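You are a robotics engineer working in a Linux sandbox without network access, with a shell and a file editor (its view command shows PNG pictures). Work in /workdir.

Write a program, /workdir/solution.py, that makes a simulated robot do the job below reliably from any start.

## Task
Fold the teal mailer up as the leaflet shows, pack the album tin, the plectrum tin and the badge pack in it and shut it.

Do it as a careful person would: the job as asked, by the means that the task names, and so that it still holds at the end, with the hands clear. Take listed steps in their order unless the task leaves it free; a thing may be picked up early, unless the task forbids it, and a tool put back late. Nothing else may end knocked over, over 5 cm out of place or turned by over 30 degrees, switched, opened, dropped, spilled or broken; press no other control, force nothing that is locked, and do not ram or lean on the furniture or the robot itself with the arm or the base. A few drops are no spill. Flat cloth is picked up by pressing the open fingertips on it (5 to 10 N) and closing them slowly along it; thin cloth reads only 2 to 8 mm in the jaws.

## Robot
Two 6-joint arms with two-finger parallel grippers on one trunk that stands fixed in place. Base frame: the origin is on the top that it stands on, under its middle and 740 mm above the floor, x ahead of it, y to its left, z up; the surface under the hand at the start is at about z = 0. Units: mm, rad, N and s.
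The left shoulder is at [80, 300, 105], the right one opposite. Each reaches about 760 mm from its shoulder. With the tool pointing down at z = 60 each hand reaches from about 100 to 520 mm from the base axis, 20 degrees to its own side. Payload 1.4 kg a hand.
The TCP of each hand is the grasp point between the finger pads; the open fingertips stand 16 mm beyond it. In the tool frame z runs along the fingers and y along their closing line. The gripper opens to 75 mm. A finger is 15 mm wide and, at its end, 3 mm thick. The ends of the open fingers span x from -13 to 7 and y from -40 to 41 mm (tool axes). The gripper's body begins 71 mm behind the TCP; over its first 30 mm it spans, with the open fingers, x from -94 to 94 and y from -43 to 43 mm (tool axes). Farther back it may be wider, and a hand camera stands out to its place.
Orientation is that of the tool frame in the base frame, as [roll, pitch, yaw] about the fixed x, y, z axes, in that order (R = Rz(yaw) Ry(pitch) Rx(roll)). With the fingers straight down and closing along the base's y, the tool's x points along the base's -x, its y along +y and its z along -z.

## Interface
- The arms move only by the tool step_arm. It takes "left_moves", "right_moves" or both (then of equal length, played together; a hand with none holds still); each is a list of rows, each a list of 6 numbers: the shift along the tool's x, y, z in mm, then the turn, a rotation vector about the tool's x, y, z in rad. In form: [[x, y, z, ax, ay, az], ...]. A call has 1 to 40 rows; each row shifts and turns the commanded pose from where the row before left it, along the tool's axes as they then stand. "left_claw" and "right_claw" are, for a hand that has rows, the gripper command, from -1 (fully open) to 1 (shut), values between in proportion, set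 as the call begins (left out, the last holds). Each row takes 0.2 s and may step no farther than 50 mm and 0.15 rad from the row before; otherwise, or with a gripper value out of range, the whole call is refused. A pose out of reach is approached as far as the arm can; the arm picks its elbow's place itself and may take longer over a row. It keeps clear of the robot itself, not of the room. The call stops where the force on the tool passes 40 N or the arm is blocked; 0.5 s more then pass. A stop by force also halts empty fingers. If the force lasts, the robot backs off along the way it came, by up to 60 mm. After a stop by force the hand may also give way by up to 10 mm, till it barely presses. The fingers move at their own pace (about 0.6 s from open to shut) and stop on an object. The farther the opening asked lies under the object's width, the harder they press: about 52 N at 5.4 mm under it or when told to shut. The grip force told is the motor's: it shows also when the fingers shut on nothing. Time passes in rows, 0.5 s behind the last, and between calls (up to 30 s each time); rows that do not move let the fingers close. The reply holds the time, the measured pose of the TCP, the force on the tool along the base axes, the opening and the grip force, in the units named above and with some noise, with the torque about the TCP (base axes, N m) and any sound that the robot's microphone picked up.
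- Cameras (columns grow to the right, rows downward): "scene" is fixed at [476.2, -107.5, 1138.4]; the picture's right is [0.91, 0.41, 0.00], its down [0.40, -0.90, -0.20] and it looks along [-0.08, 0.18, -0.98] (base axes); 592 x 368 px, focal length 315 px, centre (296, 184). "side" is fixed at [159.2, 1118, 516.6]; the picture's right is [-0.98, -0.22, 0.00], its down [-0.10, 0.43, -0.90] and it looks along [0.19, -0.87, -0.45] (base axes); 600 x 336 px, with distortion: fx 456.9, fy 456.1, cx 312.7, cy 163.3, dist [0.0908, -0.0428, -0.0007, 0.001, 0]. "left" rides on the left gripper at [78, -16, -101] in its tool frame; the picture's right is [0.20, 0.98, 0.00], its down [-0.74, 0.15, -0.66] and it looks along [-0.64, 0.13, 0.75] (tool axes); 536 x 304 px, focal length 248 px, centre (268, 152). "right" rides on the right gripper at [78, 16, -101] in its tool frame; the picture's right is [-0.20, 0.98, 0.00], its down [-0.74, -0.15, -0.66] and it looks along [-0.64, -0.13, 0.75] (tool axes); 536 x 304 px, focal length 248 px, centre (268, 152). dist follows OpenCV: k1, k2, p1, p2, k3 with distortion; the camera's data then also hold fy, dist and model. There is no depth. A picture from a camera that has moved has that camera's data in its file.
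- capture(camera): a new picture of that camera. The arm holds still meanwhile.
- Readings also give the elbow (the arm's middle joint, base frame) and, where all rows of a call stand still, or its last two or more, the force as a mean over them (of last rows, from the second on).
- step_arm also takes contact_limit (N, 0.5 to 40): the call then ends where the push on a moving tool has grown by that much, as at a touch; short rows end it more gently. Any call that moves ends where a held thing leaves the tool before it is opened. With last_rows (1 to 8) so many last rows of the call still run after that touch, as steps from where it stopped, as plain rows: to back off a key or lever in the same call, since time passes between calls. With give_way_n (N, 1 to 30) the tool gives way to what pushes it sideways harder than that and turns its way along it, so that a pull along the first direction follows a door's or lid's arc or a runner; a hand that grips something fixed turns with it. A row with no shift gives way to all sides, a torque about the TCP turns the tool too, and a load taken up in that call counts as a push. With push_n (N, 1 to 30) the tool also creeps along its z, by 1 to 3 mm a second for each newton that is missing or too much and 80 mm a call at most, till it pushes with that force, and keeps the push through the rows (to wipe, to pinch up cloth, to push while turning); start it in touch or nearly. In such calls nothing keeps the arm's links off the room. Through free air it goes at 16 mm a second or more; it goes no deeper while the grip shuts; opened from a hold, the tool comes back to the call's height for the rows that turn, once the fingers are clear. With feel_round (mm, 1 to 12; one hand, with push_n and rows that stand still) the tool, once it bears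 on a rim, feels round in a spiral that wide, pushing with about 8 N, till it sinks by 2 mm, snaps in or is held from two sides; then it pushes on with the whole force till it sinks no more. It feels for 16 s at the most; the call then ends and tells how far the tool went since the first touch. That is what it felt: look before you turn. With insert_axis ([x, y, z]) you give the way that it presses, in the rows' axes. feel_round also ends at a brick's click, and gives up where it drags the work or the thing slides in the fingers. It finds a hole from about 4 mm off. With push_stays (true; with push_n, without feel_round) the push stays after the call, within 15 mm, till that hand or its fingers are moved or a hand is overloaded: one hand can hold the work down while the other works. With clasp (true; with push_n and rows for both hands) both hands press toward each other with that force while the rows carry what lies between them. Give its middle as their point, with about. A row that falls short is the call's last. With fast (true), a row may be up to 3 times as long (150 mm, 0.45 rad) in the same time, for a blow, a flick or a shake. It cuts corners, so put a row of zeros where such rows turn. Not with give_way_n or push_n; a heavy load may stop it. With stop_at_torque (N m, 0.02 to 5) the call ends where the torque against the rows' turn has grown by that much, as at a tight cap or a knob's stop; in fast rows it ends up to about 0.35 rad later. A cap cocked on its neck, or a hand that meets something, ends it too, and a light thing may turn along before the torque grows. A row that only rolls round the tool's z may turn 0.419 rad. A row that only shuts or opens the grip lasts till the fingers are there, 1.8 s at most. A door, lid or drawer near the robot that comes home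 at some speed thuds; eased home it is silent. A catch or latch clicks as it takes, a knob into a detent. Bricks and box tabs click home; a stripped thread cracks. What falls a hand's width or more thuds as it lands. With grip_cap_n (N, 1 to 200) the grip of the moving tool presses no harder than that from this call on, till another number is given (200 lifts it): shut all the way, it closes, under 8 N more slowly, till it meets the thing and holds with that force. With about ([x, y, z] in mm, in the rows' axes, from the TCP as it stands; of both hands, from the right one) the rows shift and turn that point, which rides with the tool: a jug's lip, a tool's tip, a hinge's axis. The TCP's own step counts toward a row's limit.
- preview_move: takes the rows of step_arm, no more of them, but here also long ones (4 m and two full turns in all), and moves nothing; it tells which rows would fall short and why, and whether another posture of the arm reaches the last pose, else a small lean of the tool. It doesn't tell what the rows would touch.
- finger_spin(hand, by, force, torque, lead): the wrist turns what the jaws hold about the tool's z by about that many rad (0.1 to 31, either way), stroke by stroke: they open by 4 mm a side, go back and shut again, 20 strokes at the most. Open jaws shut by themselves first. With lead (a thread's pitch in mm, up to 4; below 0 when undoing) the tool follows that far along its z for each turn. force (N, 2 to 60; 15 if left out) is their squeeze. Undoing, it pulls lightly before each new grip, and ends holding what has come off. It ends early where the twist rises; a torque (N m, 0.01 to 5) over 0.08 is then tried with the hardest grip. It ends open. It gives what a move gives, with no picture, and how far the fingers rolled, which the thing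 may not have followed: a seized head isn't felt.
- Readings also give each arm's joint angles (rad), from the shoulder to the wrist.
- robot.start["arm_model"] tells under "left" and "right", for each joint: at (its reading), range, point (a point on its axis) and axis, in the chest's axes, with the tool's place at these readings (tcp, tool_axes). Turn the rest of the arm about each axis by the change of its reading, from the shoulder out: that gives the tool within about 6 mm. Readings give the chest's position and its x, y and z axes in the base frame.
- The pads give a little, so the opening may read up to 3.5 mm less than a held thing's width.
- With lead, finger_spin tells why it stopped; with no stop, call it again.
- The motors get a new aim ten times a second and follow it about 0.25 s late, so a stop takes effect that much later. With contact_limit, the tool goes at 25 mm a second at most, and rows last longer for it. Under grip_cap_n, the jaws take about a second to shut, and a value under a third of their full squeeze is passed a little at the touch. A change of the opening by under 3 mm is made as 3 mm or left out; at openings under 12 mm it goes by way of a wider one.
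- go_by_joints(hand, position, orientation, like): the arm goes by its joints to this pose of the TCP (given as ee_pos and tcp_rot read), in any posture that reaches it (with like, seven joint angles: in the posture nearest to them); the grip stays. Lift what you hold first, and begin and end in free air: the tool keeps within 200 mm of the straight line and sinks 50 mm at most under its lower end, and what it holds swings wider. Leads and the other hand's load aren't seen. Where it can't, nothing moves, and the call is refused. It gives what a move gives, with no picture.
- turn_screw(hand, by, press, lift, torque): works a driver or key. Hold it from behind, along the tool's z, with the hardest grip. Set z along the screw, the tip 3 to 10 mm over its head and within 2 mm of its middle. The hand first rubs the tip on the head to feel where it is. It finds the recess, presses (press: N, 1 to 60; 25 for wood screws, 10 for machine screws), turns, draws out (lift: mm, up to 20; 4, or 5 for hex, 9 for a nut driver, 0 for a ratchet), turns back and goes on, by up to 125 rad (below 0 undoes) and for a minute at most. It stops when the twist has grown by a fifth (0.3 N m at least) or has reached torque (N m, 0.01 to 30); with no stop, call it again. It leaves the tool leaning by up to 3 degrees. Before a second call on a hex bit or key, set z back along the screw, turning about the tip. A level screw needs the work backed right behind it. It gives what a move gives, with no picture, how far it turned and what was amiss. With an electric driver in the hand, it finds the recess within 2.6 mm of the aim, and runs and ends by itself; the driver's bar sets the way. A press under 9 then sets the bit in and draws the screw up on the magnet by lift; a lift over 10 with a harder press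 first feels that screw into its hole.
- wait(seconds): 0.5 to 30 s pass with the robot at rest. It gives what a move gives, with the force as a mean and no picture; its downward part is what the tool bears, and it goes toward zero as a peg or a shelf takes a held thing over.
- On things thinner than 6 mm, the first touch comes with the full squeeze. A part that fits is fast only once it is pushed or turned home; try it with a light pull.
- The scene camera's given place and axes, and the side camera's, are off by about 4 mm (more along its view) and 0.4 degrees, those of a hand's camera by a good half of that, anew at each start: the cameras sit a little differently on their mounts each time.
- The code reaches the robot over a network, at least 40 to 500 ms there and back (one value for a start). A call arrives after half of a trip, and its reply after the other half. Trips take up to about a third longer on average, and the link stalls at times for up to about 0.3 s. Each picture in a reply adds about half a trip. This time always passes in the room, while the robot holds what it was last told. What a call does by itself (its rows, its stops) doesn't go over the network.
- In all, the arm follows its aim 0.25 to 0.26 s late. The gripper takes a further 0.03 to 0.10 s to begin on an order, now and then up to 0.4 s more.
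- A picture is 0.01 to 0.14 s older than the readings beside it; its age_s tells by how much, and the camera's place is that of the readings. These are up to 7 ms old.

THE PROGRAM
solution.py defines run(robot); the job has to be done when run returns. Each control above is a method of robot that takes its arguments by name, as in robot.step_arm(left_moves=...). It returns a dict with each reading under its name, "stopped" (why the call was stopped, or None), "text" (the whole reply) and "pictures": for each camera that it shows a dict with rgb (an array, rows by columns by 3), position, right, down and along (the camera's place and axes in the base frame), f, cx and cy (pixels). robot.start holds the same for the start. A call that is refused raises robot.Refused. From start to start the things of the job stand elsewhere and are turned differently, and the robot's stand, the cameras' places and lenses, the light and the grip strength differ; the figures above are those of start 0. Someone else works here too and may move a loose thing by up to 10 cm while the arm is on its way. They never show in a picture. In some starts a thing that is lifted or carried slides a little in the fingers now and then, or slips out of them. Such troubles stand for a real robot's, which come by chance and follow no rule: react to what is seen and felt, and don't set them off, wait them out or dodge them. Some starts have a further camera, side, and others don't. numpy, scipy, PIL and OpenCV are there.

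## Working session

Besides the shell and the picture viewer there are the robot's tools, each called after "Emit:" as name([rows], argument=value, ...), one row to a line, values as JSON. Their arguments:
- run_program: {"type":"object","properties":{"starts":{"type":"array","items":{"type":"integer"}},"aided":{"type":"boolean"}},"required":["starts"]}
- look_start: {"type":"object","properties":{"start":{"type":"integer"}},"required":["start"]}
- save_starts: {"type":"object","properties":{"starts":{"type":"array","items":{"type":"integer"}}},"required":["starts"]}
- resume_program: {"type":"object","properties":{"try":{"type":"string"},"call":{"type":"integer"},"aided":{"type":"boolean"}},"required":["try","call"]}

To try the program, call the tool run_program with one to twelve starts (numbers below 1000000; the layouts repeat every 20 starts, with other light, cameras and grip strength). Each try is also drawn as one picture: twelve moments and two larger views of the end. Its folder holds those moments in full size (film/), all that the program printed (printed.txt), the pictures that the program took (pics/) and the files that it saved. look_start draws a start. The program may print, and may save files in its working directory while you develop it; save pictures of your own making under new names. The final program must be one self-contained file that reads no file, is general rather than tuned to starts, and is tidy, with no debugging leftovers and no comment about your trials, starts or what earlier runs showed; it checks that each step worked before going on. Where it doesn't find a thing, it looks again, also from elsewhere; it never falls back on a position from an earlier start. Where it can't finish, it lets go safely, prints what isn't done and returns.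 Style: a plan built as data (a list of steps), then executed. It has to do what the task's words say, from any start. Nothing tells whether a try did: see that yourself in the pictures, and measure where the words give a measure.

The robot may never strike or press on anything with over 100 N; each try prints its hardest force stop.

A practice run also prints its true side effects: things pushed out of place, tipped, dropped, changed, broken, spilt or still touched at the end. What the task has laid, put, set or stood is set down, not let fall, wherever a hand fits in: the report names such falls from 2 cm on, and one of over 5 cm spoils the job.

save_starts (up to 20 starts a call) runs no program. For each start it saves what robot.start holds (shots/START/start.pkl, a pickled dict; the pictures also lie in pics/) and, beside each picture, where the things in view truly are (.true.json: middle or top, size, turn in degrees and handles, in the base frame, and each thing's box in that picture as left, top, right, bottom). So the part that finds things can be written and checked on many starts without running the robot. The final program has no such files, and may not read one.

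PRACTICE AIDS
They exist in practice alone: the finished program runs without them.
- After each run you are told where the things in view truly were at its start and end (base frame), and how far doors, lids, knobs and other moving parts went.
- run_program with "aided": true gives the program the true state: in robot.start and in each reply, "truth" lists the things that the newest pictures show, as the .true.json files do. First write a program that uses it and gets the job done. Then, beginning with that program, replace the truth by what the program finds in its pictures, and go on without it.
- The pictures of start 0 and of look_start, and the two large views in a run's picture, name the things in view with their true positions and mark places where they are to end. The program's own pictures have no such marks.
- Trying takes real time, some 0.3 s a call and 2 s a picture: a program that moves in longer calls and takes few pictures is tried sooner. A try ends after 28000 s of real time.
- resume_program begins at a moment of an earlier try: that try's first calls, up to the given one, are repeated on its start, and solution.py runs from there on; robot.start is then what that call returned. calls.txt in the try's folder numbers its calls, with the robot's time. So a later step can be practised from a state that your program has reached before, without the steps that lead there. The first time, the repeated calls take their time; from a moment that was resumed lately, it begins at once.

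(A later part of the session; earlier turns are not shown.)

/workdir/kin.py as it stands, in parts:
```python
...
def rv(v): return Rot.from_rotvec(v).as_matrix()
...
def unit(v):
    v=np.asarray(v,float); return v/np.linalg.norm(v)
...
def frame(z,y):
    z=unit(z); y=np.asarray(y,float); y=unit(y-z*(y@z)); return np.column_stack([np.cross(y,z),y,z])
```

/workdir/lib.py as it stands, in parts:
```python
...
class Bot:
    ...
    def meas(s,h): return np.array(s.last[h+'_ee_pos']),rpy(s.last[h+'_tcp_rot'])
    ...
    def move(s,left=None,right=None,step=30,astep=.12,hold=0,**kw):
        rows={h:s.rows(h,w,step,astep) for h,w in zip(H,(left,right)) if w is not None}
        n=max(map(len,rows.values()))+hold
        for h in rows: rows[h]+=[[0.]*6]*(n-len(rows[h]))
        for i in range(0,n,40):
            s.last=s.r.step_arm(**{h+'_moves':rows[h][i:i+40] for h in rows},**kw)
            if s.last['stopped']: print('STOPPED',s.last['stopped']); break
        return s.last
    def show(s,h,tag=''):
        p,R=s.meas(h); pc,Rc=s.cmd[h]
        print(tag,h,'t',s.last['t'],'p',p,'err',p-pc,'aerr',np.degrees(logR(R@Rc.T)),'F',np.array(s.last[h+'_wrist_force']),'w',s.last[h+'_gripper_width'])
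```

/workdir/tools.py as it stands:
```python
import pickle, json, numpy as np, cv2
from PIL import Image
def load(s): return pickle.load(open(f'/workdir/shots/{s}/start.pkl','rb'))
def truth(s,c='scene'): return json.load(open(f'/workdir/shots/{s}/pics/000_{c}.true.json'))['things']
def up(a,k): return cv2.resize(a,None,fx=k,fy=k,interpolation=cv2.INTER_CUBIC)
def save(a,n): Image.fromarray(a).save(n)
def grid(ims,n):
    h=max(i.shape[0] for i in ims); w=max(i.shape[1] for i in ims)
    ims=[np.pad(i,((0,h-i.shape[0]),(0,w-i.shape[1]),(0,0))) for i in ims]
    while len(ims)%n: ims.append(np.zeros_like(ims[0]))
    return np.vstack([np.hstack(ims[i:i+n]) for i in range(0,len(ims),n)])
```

```bash
cd /workdir; ls runs/002_start0 runs/002_start0/pics; cat runs/002_start0/calls.txt; python3 -c "
from tools import *
import glob
f=sorted(glob.glob('runs/002_start0/pics/*.png')); print(f)
f=[x for x in f if '000_' not in x]
I=[np.array(Image.open(x).convert('RGB')) for x in f]
save(up(I[0],3),'tmp/a.png')
save(grid([up(I[i],1.5) for i in (2,6,4,8)],2),'tmp/b.png')
"
```

```text
runs/002_start0:
calls.txt
film
film.png
pics
printed.txt
solution.py

runs/002_start0/pics:
000_left.json
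000_left.png
000_right.json
000_right.png
000_scene.json
000_scene.png
000_side.json
000_side.png
003_left.json
003_left.png
006_left.json
006_left.png
007_right.json
007_right.png
008_scene.json
008_scene.png
009_side.json
009_side.png
011_left.json
011_left.png
012_right.json
012_right.png
013_scene.json
013_scene.png
014_side.json
014_side.png
1 0.8 s step_arm
2 4.1 s step_arm
3 4.2 s capture
4 8.0 s step_arm
5 8.0 s capture
6 8.1 s capture
7 8.2 s capture
8 8.3 s capture
9 10.7 s step_arm
10 10.8 s capture
11 10.9 s capture
12 11.0 s capture
13 11.1 s capture
['runs/002_start0/pics/000_left.png', 'runs/002_start0/pics/000_right.png', 'runs/002_start0/pics/000_scene.png', 'runs/002_start0/pics/000_side.png', 'runs/002_start0/pics/003_left.png', 'runs/002_start0/pics/006_left.png', 'runs/002_start0/pics/007_right.png', 'runs/002_start0/pics/008_scene.png', 'runs/002_start0/pics/009_side.png', 'runs/002_start0/pics/011_left.png', 'runs/002_start0/pics/012_right.png', 'runs/002_start0/pics/013_scene.png', 'runs/002_start0/pics/014_side.png']
```

View /workdir/tmp/a.png

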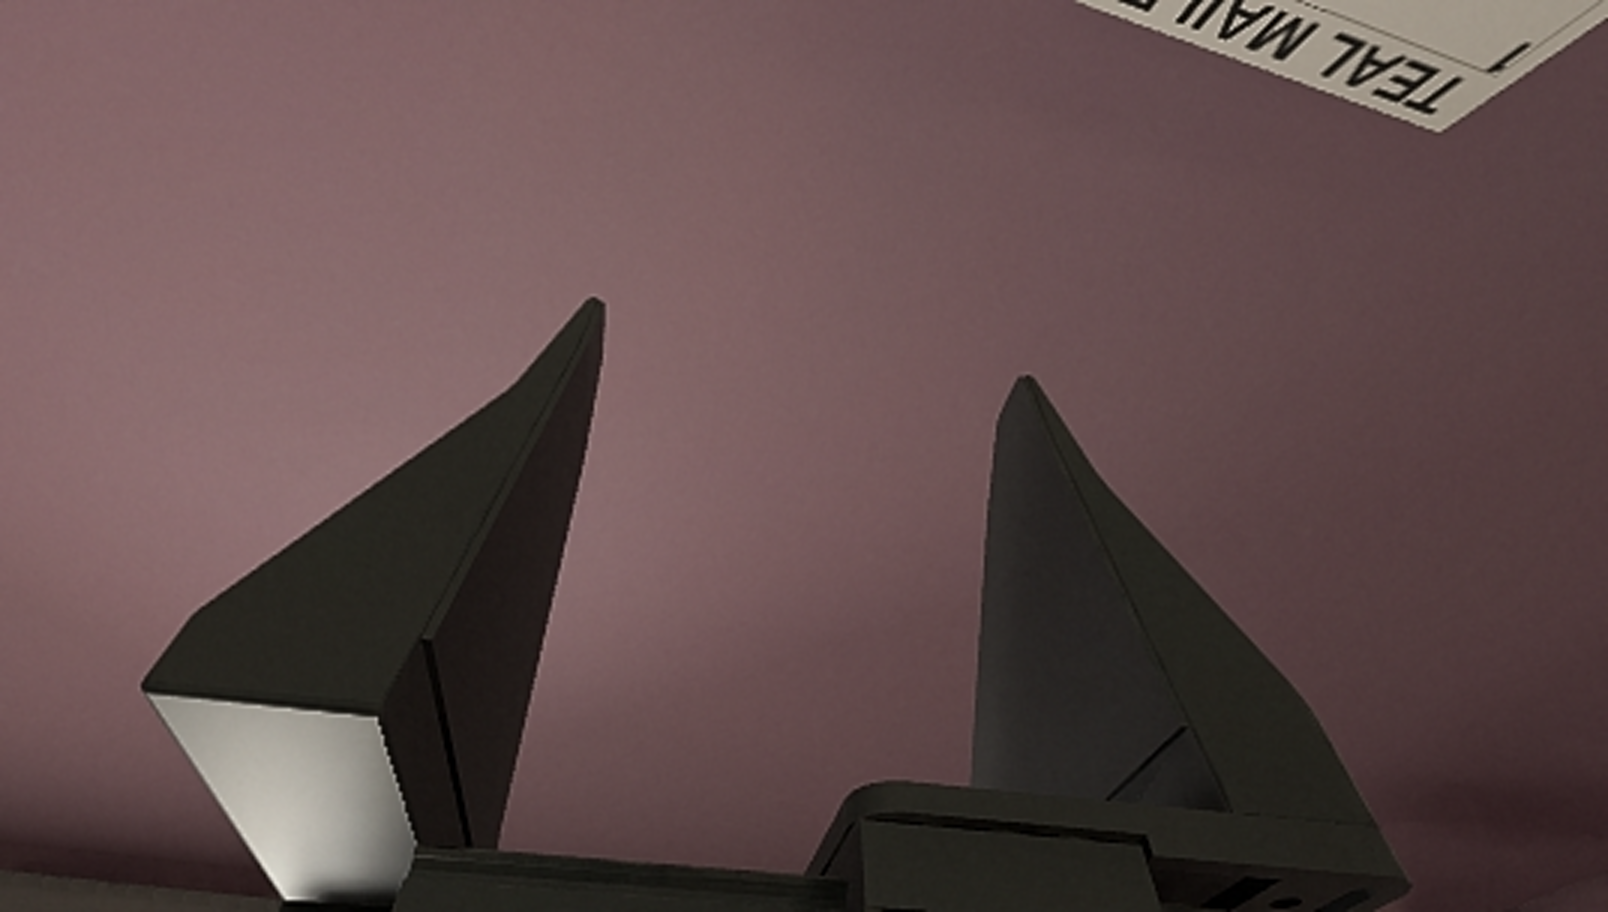

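View /workdir/tmp/b.png

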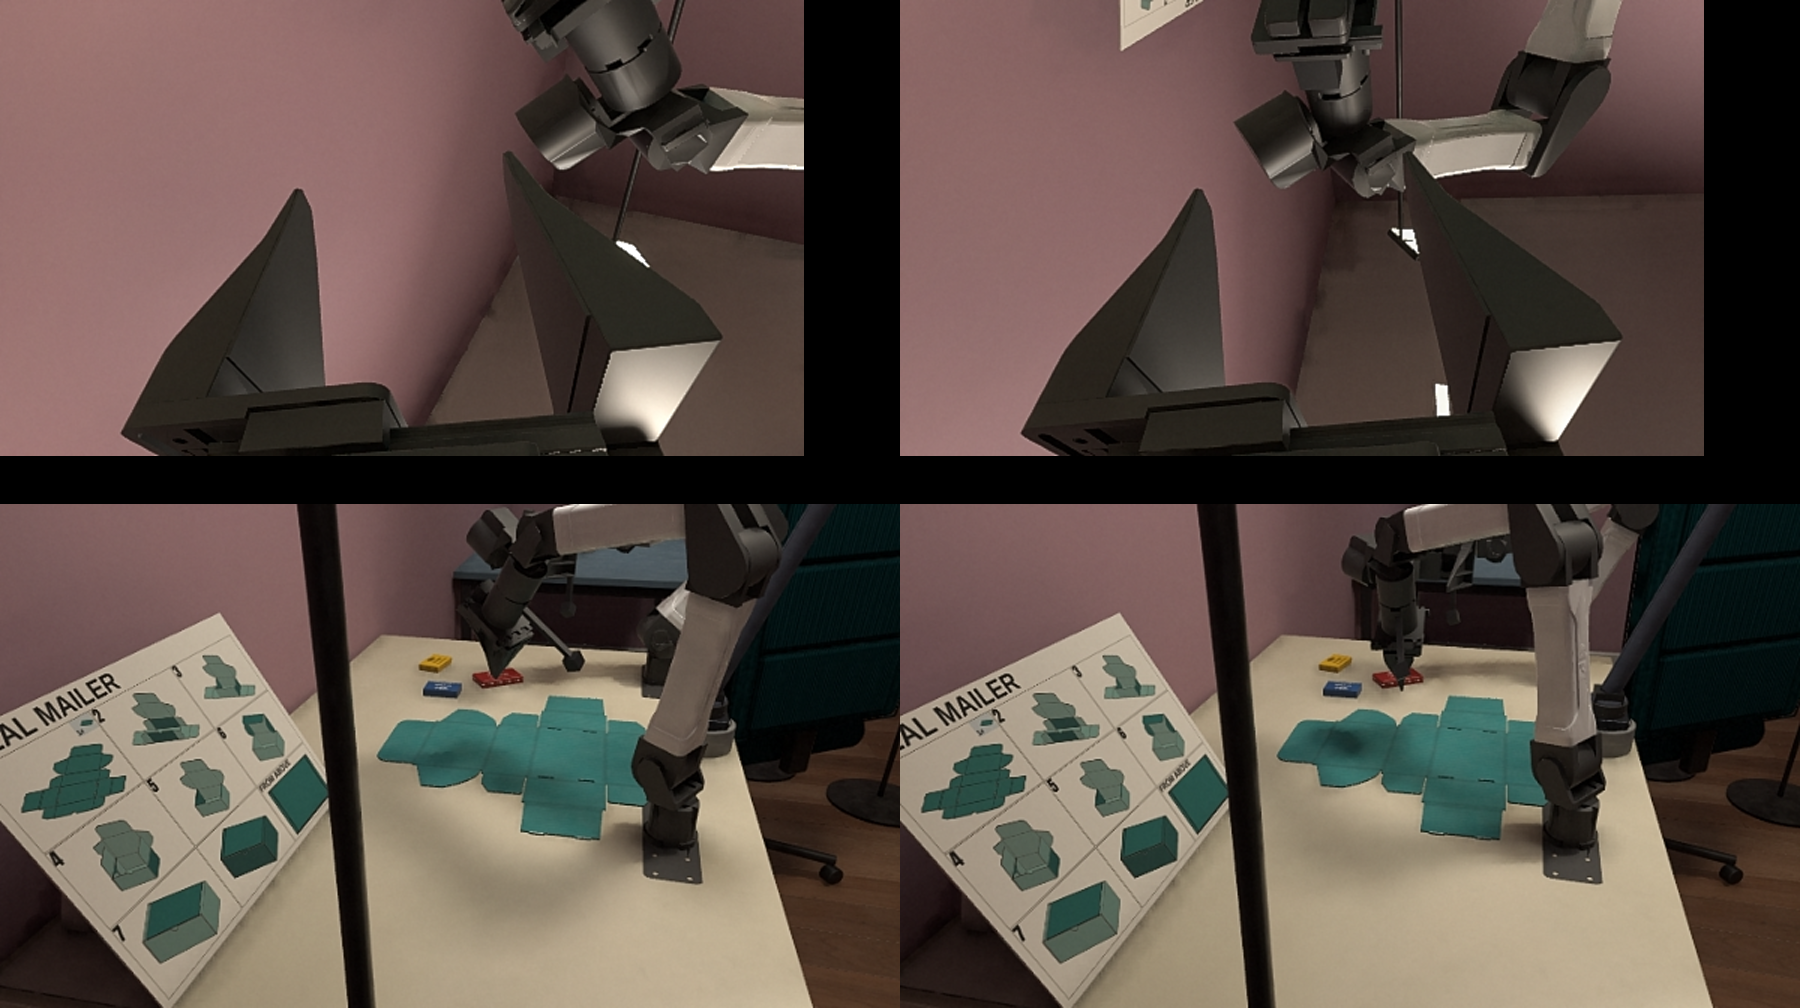

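```bash
cd /workdir; cat >> lib.py <<'E'
CAM={'left':(np.array([78,-16,-101.]),np.array([[.2,.98,0],[-.74,.15,-.66],[-.64,.13,.75]]).T),
     'right':(np.array([78,16,-101.]),np.array([[-.2,.98,0],[-.74,-.15,-.66],[-.64,-.13,.75]]).T)}
def orth(M):
    U,_,V=np.linalg.svd(M); return U@V
def campose(h,eye,along,down=(0,0,1)):
    a=unit(along); d=np.array(down,float); d=unit(d-a*(a@d)); C=np.column_stack([np.cross(d,a),d,a])
    R=C@orth(CAM[h][1]).T
    return np.array(eye)-R@CAM[h][0],R
E
cat > solution.py <<'E'
import sys,os,time
sys.path.insert(0,'/workdir')
from lib import *
def run(robot):
    b=Bot(robot); t0=time.time()
    b.move(left=[campose('left',[330,440,200],[1,0,-.0])]); b.show('left')
    robot.capture(camera='left')
    b.move(left=[campose('left',[380,440,260],[1,0,-.15])]); b.show('left')
    robot.capture(camera='left')
    b.move(left=[([300,300,150],frame([0,0,-1],[0,1,0]))])
    for claw,y in [(1,[1,0,0]),(1,[.001,1,0]),(-1,[.001,1,0]),(-1,[1,0,0])]:
        b.move(left=[([250,120,90],frame([0,0,-1],y))],right=[campose('right',[250,-140,130],[0,1,.35])],left_claw=claw,right_claw=-1,hold=3)
        for h in H: b.show(h)
        r=robot.capture(camera='right')
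E
```

```text
(no output)
```

Emit:
run_program(starts=[0])

```text
start 0: the program ran to its end; ended at 21 s after 13 calls; force stops 0; side effects: none; picture: runs/003_start0/film.png
truly, at the start (base frame, mm): teal mailer middle [213.0, 84.0, 2.0], turned -88.0 degrees; album tin middle [390.0, -226.0, 8.0], turned -145.0 degrees; teal mailer inside top [217.0, 84.0, 3.0], turned -88.0 degrees; plectrum tin middle [542.0, -287.0, 8.0], turned -101.0 degrees; badge pack middle [487.0, -135.0, 8.0], turned 1.0 degrees; teal mailer left lid wing middle [398.0, 205.0, 2.0], turned to 0.0 degrees (shut 90.0, open 0.0); teal mailer left back ear middle [302.0, 209.0, 2.0], turned to 0.0 degrees (shut 90.0, open 0.0); teal mailer left inner wall middle [205.0, 298.0, 2.0], turned to 0.0 degrees (shut 90.0, open 0.0); teal mailer left wall top middle [206.0, 259.0, 2.0], turned to 0.0 degrees (shut 90.0, open 0.0); teal mailer lid middle [402.0, 91.0, 2.0], turned to -0.0 degrees (shut 90.0, open 0.0); teal mailer left outer wall middle [208.0, 219.0, 2.0], turned to -0.0 degrees (shut 90.0, open 0.0); teal mailer tuck flap middle [492.0, 94.0, 2.0], turned to -0.0 degrees (shut 90.0, open 0.0); teal mailer back wall middle [308.0, 87.0, 2.0], turned to -0.0 degrees (shut 90.0, open 0.0); teal mailer right inner wall middle [220.0, -130.0, 2.0], turned to 0.0 degrees (shut 90.0, open 0.0); teal mailer right lid wing middle [406.0, -23.0, 2.0], turned to 0.0 degrees (shut 90.0, open 0.0); teal mailer right wall top middle [219.0, -91.0, 2.0], turned to 0.0 degrees (shut 90.0, open 0.0)
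truly, at the end (base frame, mm): teal mailer middle [213.0, 84.0, 2.0], turned -88.0 degrees; album tin middle [390.0, -226.0, 8.0], turned -145.0 degrees; teal mailer inside top [217.0, 84.0, 3.0], turned -88.0 degrees; plectrum tin middle [542.0, -287.0, 8.0], turned -101.0 degrees; badge pack middle [487.0, -135.0, 8.0], turned 1.0 degrees; teal mailer back wall middle [308.0, 87.0, 2.0], turned to -0.0 degrees (shut 90.0, open 0.0); teal mailer left back ear middle [302.0, 209.0, 2.0], turned to 0.0 degrees (shut 90.0, open 0.0); teal mailer left outer wall middle [208.0, 219.0, 2.0], turned to -0.0 degrees (shut 90.0, open 0.0); teal mailer left wall top middle [206.0, 259.0, 2.0], turned to 0.0 degrees (shut 90.0, open 0.0); teal mailer front wall middle [117.0, 80.0, 2.0], turned to -0.0 degrees (shut 90.0, open 0.0); teal mailer right outer wall middle [218.0, -51.0, 2.0], turned to -0.0 degrees (shut 90.0, open 0.0); teal mailer lid middle [402.0, 91.0, 2.0], turned to -0.0 degrees (shut 90.0, open 0.0); teal mailer left front ear middle [114.0, 202.0, 2.0], turned to -0.0 degrees (shut 90.0, open 0.0); teal mailer right back ear middle [311.0, -34.0, 2.0], turned to 0.0 degrees (shut 90.0, open 0.0); teal mailer left lid wing middle [398.0, 205.0, 2.0], turned to 0.0 degrees (shut 90.0, open 0.0); teal mailer right wall top middle [219.0, -91.0, 2.0], turned to 0.0 degrees (shut 90.0, open 0.0)
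truly, parts that move: teal mailer left lid wing turns from 90 (shut) to 0 (open) degrees: 0 at the start, 0 to 0 on the way, 0 at the end; teal mailer left back ear turns from 90 (shut) to 0 (open) degrees: 0 at the start, 0 to 0 on the way, 0 at the end; teal mailer left inner wall turns from 90 (shut) to 0 (open) degrees: 0 at the start, 0 to 0 on the way, 0 at the end; teal mailer left wall top turns from 90 (shut) to 0 (open) degrees: 0 at the start, 0 to 0 on the way, 0 at the end; teal mailer lid turns from 90 (shut) to 0 (open) degrees: -0 at the start, -0 to -0 on the way, -0 at the end; teal mailer left outer wall turns from 90 (shut) to 0 (open) degrees: -0 at the start, -0 to -0 on the way, -0 at the end; teal mailer tuck flap turns from 90 (shut) to 0 (open) degrees: -0 at the start, -0 to -0 on the way, -0 at the end; teal mailer back wall turns from 90 (shut) to 0 (open) degrees: -0 at the start, -0 to -0 on the way, -0 at the end
 left t 2.1 p [458.1 439.2 189.1] err [-0.4 -0.9 -4.5] aerr [-0.5  1.1  0.3] F [ 1.5 -0.3  1.7] w 75.0
 left t 3.5 p [505.4 439.6 237.2] err [-0.7 -0.5  2.6] aerr [-0.1 -0.7 -0.2] F [-9.1 -2.6 -7.2] w 75.0
 left t 10.8 p [248.9 121.3  93.2] err [-1.1  1.3  3.2] aerr [-0.2  0.2  0.7] F [-0.1 -0.3  1.3] w 0.0
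 right t 10.8 p [252.1 -17.  167.9] err [ 2.  -0.4  1.5] aerr [-0.3  0.3 -0.9] F [ 1.7 -0.7  2. ] w 75.0
 left t 14.8 p [250.4 119.4  88.9] err [ 0.4 -0.6 -1.1] aerr [ 0.3  0.4 -0.7] F [ 2.8 -1.5  1.4] w 0.0
 right t 14.8 p [251.9 -17.  167.6] err [ 1.8 -0.4  1.2] aerr [-0.3  0.3 -0.8] F [1.4 0.4 1.7] w 75.0
 left t 16.7 p [249.9 119.6  88.4] err [-0.1 -0.4 -1.6] aerr [ 0.3  0.4 -0.4] F [ 2.7 -1.5  1.1] w 75.0
 right t 16.7 p [251.8 -17.  167.5] err [ 1.7 -0.4  1.1] aerr [-0.4  0.3 -0.8] F [2.2 0.  1.8] w 75.0
 left t 20.7 p [251.1 119.9  88.1] err [ 1.1 -0.1 -1.9] aerr [0.5 0.6 0.6] F [ 1.8 -1.3 -0.2] w 75.0
 right t 20.7 p [251.5 -17.1 167.2] err [ 1.4 -0.5  0.8] aerr [-0.5  0.3 -0.7] F [1.5 0.2 1.8] w 75.0
```

```bash
cd /workdir; cat >> tools.py <<'E'
import glob
def lastrun(): return sorted(glob.glob('/workdir/runs/*'))[-1]
def pics(run=None,cam=''):
    run=run or lastrun()
    return [x for x in sorted(glob.glob(run+'/pics/*'+cam+'.png')) if '/000_' not in x]
def rd(f): return np.array(Image.open(f).convert('RGB'))
def gam(a,g=.7): return (255*(a/255.)**g).astype('u1')
E
python3 -c "
from tools import *
I=[rd(x) for x in pics()]
save(up(I[0][::-1,::-1].copy(),2.5),'tmp/a.png')
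save(grid([up(gam(I[i][::-1,::-1]),1.6) for i in (2,3,4,5)],2),'tmp/b.png')
"
```

```text
(no output)
```

View /workdir/tmp/a.png

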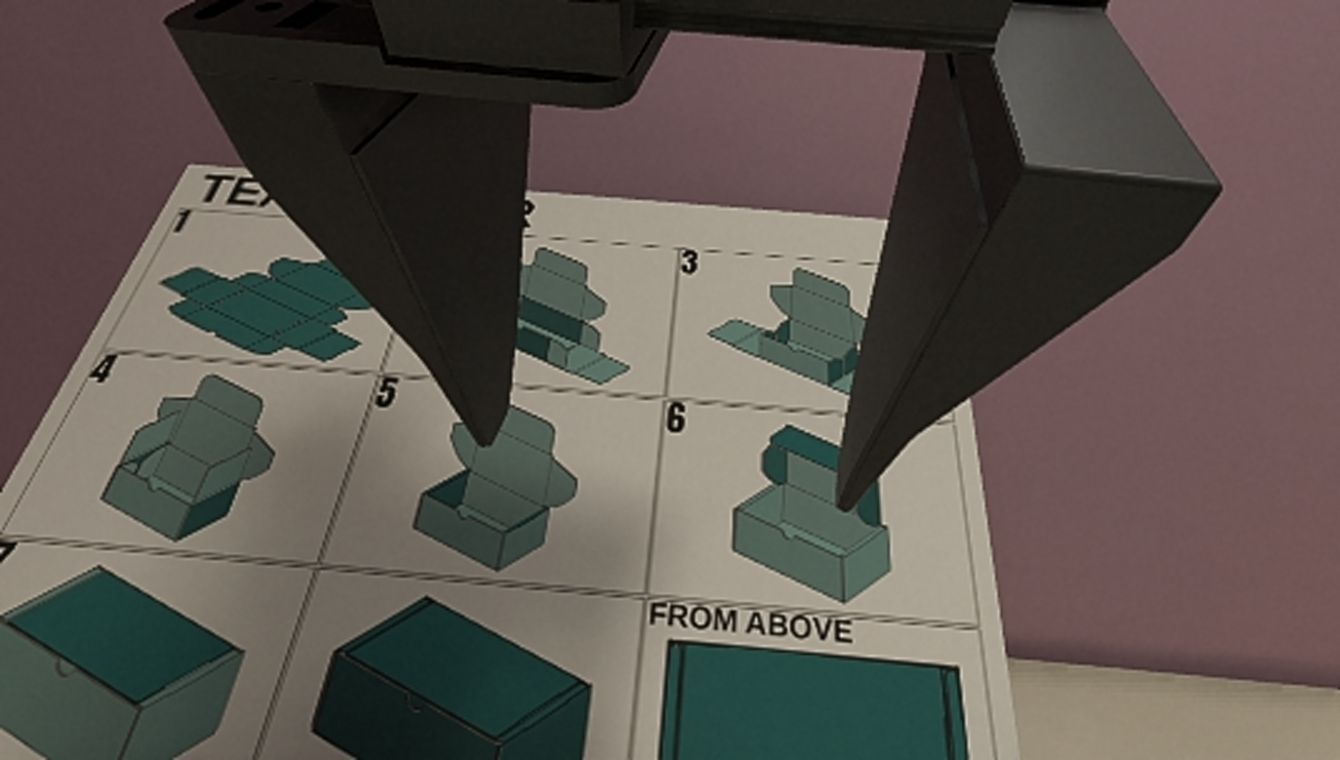

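View /workdir/tmp/b.png

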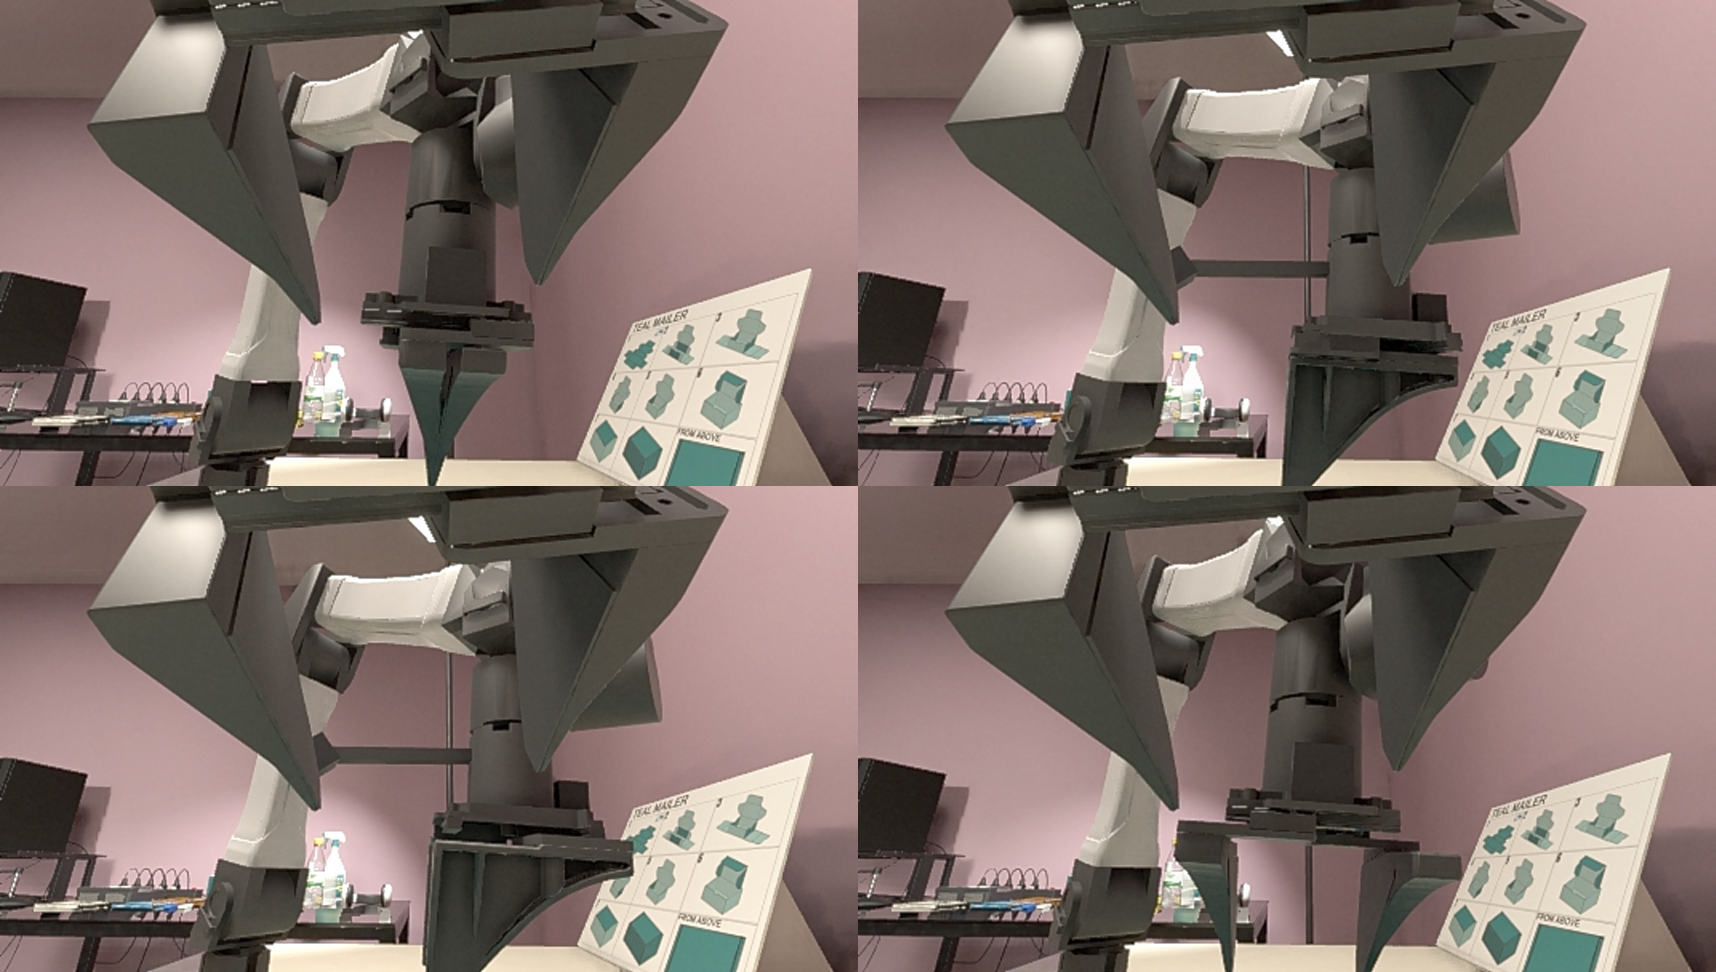

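```bash
cd /workdir; cat > solution.py <<'E'
import sys,os,time
sys.path.insert(0,'/workdir')
from lib import *
def run(robot):
    b=Bot(robot); t0=time.time(); out=[]
    b.move(left=[([300,300,150],frame([0,0,-1],[0,1,0]))])
    for claw,y in [(1,[1,0,0]),(1,[.001,1,0]),(-1,[.001,1,0]),(-1,[1,0,0])]:
        b.move(left=[([250,120,130],frame([0,0,-1],y))],right=[campose('right',[250,-100,160],[0,1,.3])],left_claw=claw,right_claw=-1,hold=3)
        r=robot.capture(camera='right'); out.append((b.meas('left'),r['pictures']['right']))
    pickle.dump(out,open('o.pkl','wb'))
E
```

```text
(no output)
```

Emit:
run_program(starts=[0], aided=true)

```text
start 0: the program ran to its end; ended at 11 s after 9 calls; force stops 0; side effects: none; picture: runs/004_start0/film.png
truly, at the start (base frame, mm): teal mailer middle [213.0, 84.0, 2.0], turned -88.0 degrees; album tin middle [390.0, -226.0, 8.0], turned -145.0 degrees; teal mailer inside top [217.0, 84.0, 3.0], turned -88.0 degrees; plectrum tin middle [542.0, -287.0, 8.0], turned -101.0 degrees; badge pack middle [487.0, -135.0, 8.0], turned 1.0 degrees; teal mailer left lid wing middle [398.0, 205.0, 2.0], turned to 0.0 degrees (shut 90.0, open 0.0); teal mailer left back ear middle [302.0, 209.0, 2.0], turned to 0.0 degrees (shut 90.0, open 0.0); teal mailer left inner wall middle [205.0, 298.0, 2.0], turned to 0.0 degrees (shut 90.0, open 0.0); teal mailer left wall top middle [206.0, 259.0, 2.0], turned to 0.0 degrees (shut 90.0, open 0.0); teal mailer lid middle [402.0, 91.0, 2.0], turned to -0.0 degrees (shut 90.0, open 0.0); teal mailer left outer wall middle [208.0, 219.0, 2.0], turned to -0.0 degrees (shut 90.0, open 0.0); teal mailer tuck flap middle [492.0, 94.0, 2.0], turned to -0.0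 degrees (shut 90.0, open 0.0); teal mailer back wall middle [308.0, 87.0, 2.0], turned to -0.0 degrees (shut 90.0, open 0.0); teal mailer right inner wall middle [220.0, -130.0, 2.0], turned to 0.0 degrees (shut 90.0, open 0.0); teal mailer right lid wing middle [406.0, -23.0, 2.0], turned to 0.0 degrees (shut 90.0, open 0.0); teal mailer right wall top middle [219.0, -91.0, 2.0], turned to 0.0 degrees (shut 90.0, open 0.0)
truly, at the end (base frame, mm): teal mailer middle [213.0, 84.0, 2.0], turned -88.0 degrees; album tin middle [390.0, -226.0, 8.0], turned -145.0 degrees; teal mailer inside top [217.0, 84.0, 3.0], turned -88.0 degrees; plectrum tin middle [542.0, -287.0, 8.0], turned -101.0 degrees; badge pack middle [487.0, -135.0, 8.0], turned 1.0 degrees; teal mailer back wall middle [308.0, 87.0, 2.0], turned to -0.0 degrees (shut 90.0, open 0.0); teal mailer left back ear middle [302.0, 209.0, 2.0], turned to 0.0 degrees (shut 90.0, open 0.0); teal mailer left outer wall middle [208.0, 219.0, 2.0], turned to -0.0 degrees (shut 90.0, open 0.0); teal mailer left wall top middle [206.0, 259.0, 2.0], turned to 0.0 degrees (shut 90.0, open 0.0); teal mailer front wall middle [117.0, 80.0, 2.0], turned to -0.0 degrees (shut 90.0, open 0.0); teal mailer right back ear middle [311.0, -34.0, 2.0], turned to 0.0 degrees (shut 90.0, open 0.0); teal mailer right outer wall middle [218.0, -51.0, 2.0], turned to -0.0 degrees (shut 90.0, open 0.0); teal mailer left front ear middle [114.0, 202.0, 2.0], turned to -0.0 degrees (shut 90.0, open 0.0); teal mailer lid middle [402.0, 91.0, 2.0], turned to -0.0 degrees (shut 90.0, open 0.0); teal mailer right wall top middle [219.0, -91.0, 2.0], turned to 0.0 degrees (shut 90.0, open 0.0); teal mailer left lid wing middle [398.0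, 205.0, 2.0], turned to 0.0 degrees (shut 90.0, open 0.0)
truly, parts that move: teal mailer left lid wing turns from 90 (shut) to 0 (open) degrees: 0 at the start, 0 to 0 on the way, 0 at the end; teal mailer left back ear turns from 90 (shut) to 0 (open) degrees: 0 at the start, 0 to 0 on the way, 0 at the end; teal mailer left inner wall turns from 90 (shut) to 0 (open) degrees: 0 at the start, 0 to 0 on the way, 0 at the end; teal mailer left wall top turns from 90 (shut) to 0 (open) degrees: 0 at the start, 0 to 0 on the way, 0 at the end; teal mailer lid turns from 90 (shut) to 0 (open) degrees: -0 at the start, -0 to -0 on the way, -0 at the end; teal mailer left outer wall turns from 90 (shut) to 0 (open) degrees: -0 at the start, -0 to -0 on the way, -0 at the end; teal mailer tuck flap turns from 90 (shut) to 0 (open) degrees: -0 at the start, -0 to -0 on the way, -0 at the end; teal mailer back wall turns from 90 (shut) to 0 (open) degrees: -0 at the start, -0 to -0 on the way, -0 at the end
```

```bash
cd /workdir; cat >> tools.py <<'E'
def proj(p,P):
    d=P-p['position']; x=d@p['right']; y=d@p['down']; z=d@p['along']
    return p['cx']-.5+p['f']*x/z, p['cy']-.5+p['f']*y/z
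E
python3 -c "
from tools import *
o=pickle.load(open(lastrun()+'/o.pkl','rb')); ims=[]
for i,((p,R),pic) in enumerate(o):
    if i==2: continue
    A,Z=np.meshgrid(np.arange(-110,110,.4),np.arange(-200,40,.4))
    P=np.stack([A,0*A,Z],-1) if i in (1,) else np.stack([0*A-3,A,Z],-1)
    u,v=proj(pic,P@R.T+p)
    im=gam(cv2.remap(pic['rgb'],u.astype('f4'),v.astype('f4'),cv2.INTER_CUBIC),.6)
    for a in range(-100,101,20): im[::4,int((a+110)/.4)]=(255,0,0) if a else (0,0,255)
    for z in range(-180,40,20): im[int((z+200)/.4),::4]=(255,0,0) if z else (0,0,255)
    ims.append(im)
save(grid(ims,3),'tmp/a.png')
"
```

```text
(no output)
```

View /workdir/tmp/a.png

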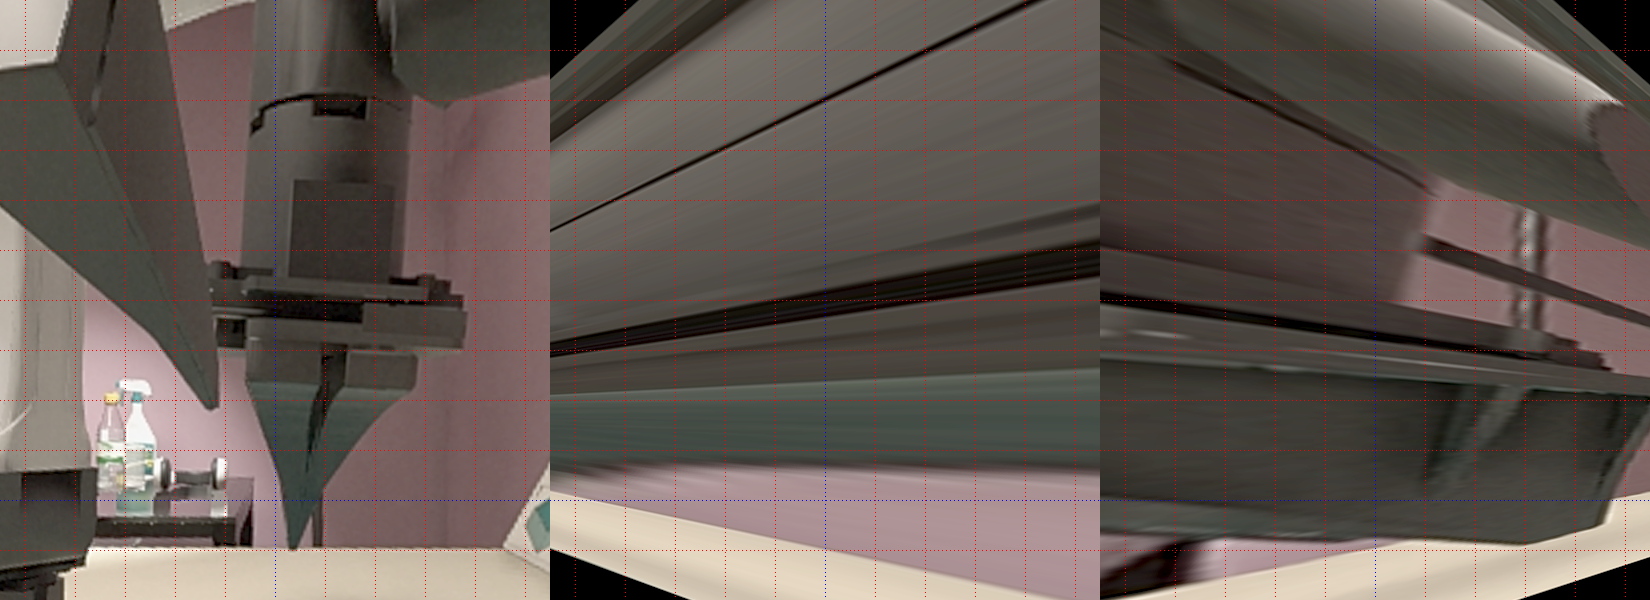

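```bash
cd /workdir; cat runs/004_start0/calls.txt; python3 -c "
from tools import *
np.set_printoptions(precision=2,suppress=True)
o=pickle.load(open(lastrun()+'/o.pkl','rb')); ims=[]
for i,((p,R),pic) in enumerate(o): print(p,R.ravel(),pic['position'])
save(grid([gam(x[1]['rgb'][::-1,::-1]) for x in o],2),'tmp/a.png')
"
```

```text
1 1.4 s step_arm
2 5.1 s step_arm
3 5.2 s capture
4 6.0 s step_arm
5 6.1 s capture
6 7.9 s step_arm
7 7.9 s capture
8 11.1 s step_arm
9 11.2 s capture
[244.2 124.3 129.5] [-0.01  1.   -0.02  1.    0.01  0.01  0.01 -0.02 -1.  ] [ 242.2 -134.2  162.8]
[244.6 123.9 129.6] [-0.01  1.   -0.02  1.    0.01  0.01  0.01 -0.02 -1.  ] [ 242.2 -134.2  162.8]
[246.6 123.1 130.4] [-0.01  1.   -0.01  1.    0.01  0.01  0.01 -0.01 -1.  ] [ 242.1 -134.2  162.7]
[248.8 119.  129.7] [ 0.98  0.18 -0.    0.18 -0.98  0.01 -0.   -0.01 -1.  ] [ 242.  -134.2  162.6]
```

View /workdir/tmp/a.png

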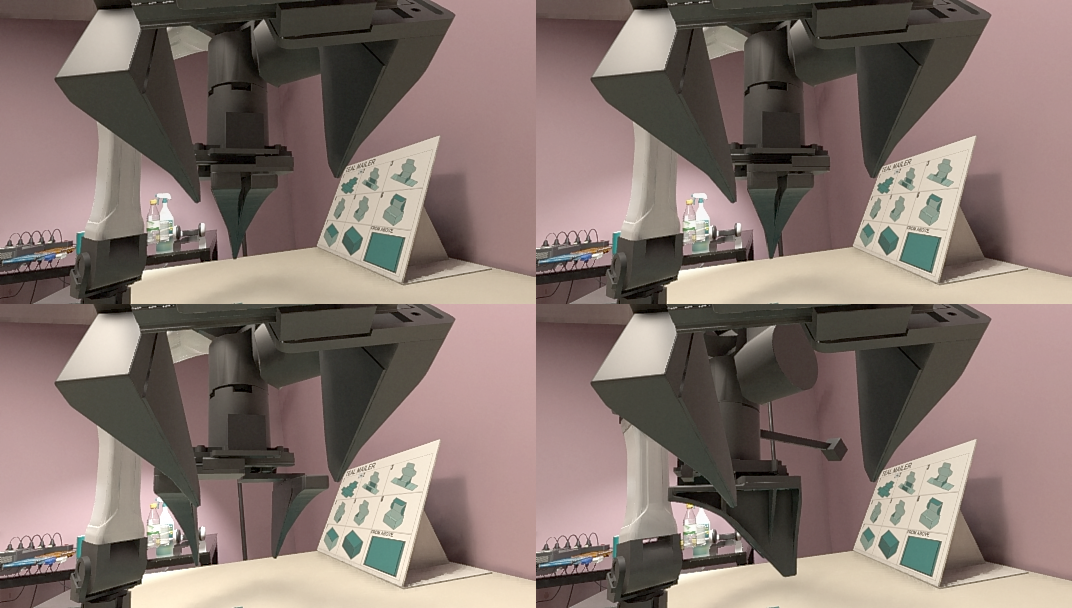

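```bash
cd /workdir; python3 -c "
from tools import *
o=pickle.load(open(lastrun()+'/o.pkl','rb')); ims=[]
for i,((p,R),pic) in enumerate(o):
    if i<2: continue
    A,Z=np.meshgrid(np.arange(-120,120,.3),np.arange(-200,40,.3))
    P=np.stack([A,0*A+38,Z],-1) if i==3 else np.stack([0*A-3,A,Z],-1)
    u,v=proj(pic,P@R.T+p)
    im=gam(cv2.remap(pic['rgb'],u.astype('f4'),v.astype('f4'),cv2.INTER_CUBIC),.6)
    for a in range(-100,101,20): im[::4,int((a+120)/.3)]=(255,0,0) if a else (0,0,255)
    for z in range(-180,40,20): im[int((z+200)/.3),::4]=(255,0,0) if z else (0,0,255)
    ims.append(im)
save(grid(ims,2),'tmp/a.png')
"
```

```text
(no output)
```

View /workdir/tmp/a.png

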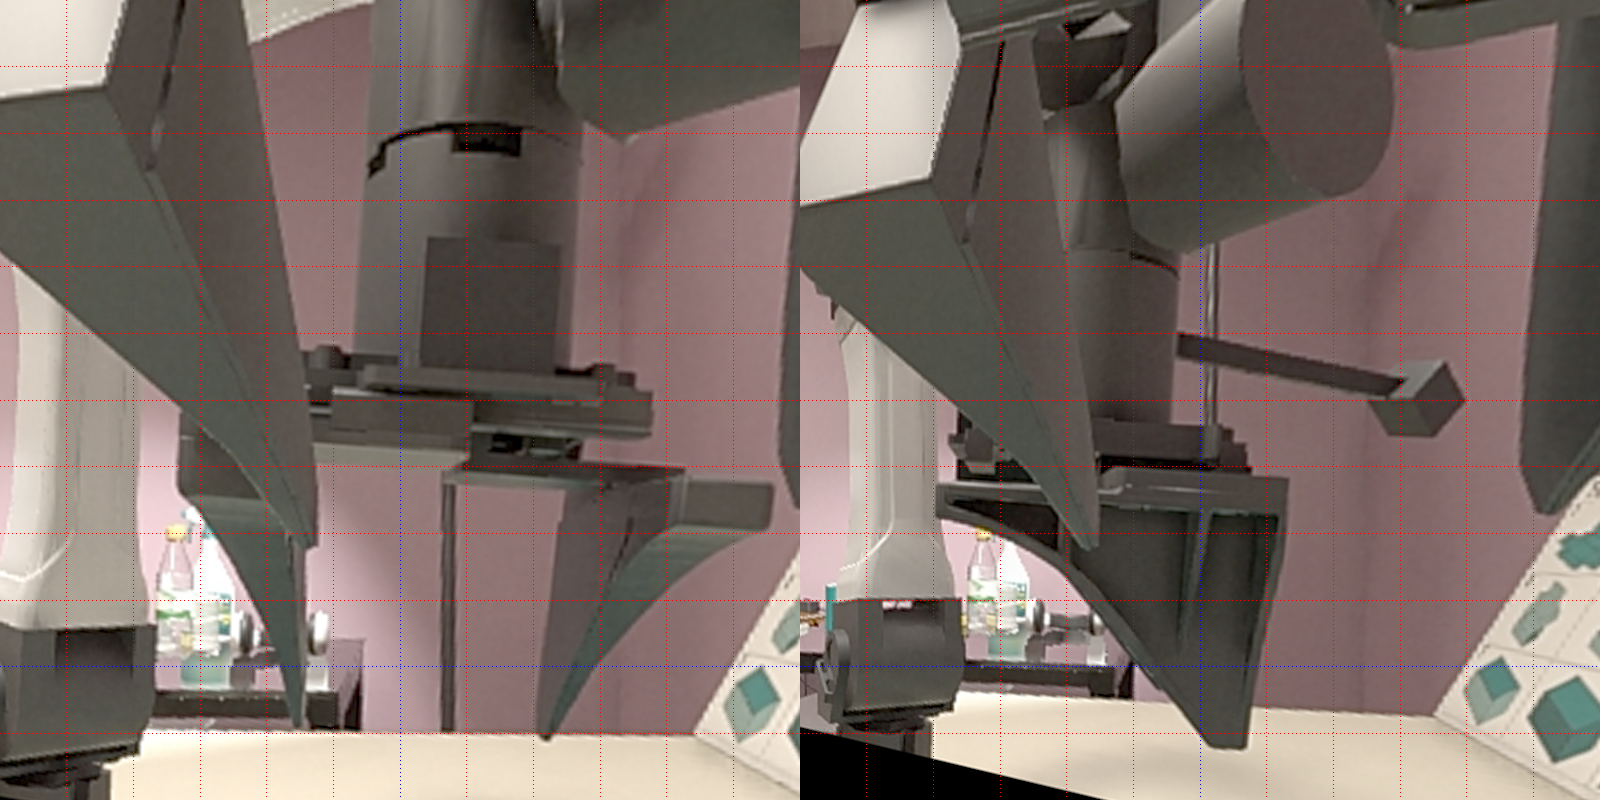

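```bash
cd /workdir; cat >> lib.py <<'E'
SHORT={'back wall':'B','front wall':'F','lid':'Lid','tuck flap':'T'}
for s_,n_ in (('left','l'),('right','r')):
    for a_,b_ in (('back ear','BE'),('front ear','FE'),('inner wall','I'),('outer wall','O'),('wall top','W'),('lid wing','Wg')): SHORT[s_+' '+a_]=n_+b_
def things(r): return {t['name']:t for t in r.get('truth',[])}
def angs(r):
    T=things(r); m=T.get('teal mailer')
    return ' '.join(f"{v}={T['teal mailer '+k]['now']:.0f}" for k,v in SHORT.items() if 'teal mailer '+k in T)+(f" | {m['centre']} {m['yaw']} t{m['tilt']}" if m else '')
def mframe(r):
    m=things(r)['teal mailer']; Rm=rv([0,0,np.radians(m['yaw'])]); return np.array(m['centre'])*[1,1,0],Rm
def tipat(p,R,off=(0,0,16)): return np.array(p,float)-R@np.array(off,float),R
def tilt(az,deg):
    a=np.radians(az); t=np.radians(deg); return np.array([np.cos(a)*np.sin(t),np.sin(a)*np.sin(t),-np.cos(t)])
E
cat > solution.py <<'E'
import sys,os,time
sys.path.insert(0,'/workdir')
from lib import *
def run(robot):
    b=Bot(robot); c,M=mframe(robot.start); W=lambda *p: c+M@np.array(p,float)
    def see(tag,cam='scene'):
        r=robot.capture(camera=cam); print(tag,angs(r))
    RL=frame(tilt(-90,20),[0,1,0]); RL=frame(tilt(-90,20),[1,0,0])
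    RR=frame(tilt(92,30),[0,1,0])
    b.move(left=[tipat(W(-40,0,60),RL),tipat(W(-40,0,20),RL)],right=[tipat(W(275,0,100),RR),tipat(W(275,0,20),RR)],left_claw=1,right_claw=1)
    for h in H: b.show(h)
    see('a','right')
    for z in [14,10,6,2,-2,-6,-10]:
        r=b.move(left=[tipat(W(-40,0,z),RL)],right=[tipat(W(275,0,max(z,-6)),RR)],hold=2)
        for h in H: b.show(h,str(z))
    print(r['text'],'truth' in r)
    see('b','right')
    for x in [262,256,250,246,242]:
        r=b.move(right=[tipat(W(x,0,-3),RR)],hold=2); b.show('right',str(x)); print(angs(r))
    see('c','right')
    for x,z in [(240,5),(238,12),(232,25),(220,40),(200,50)]:
        r=b.move(right=[tipat(W(x,0,z),RR)],step=5,hold=2); b.show('right',str(x)); see('d')
    see('c','right')
E
```

```text
(no output)
```

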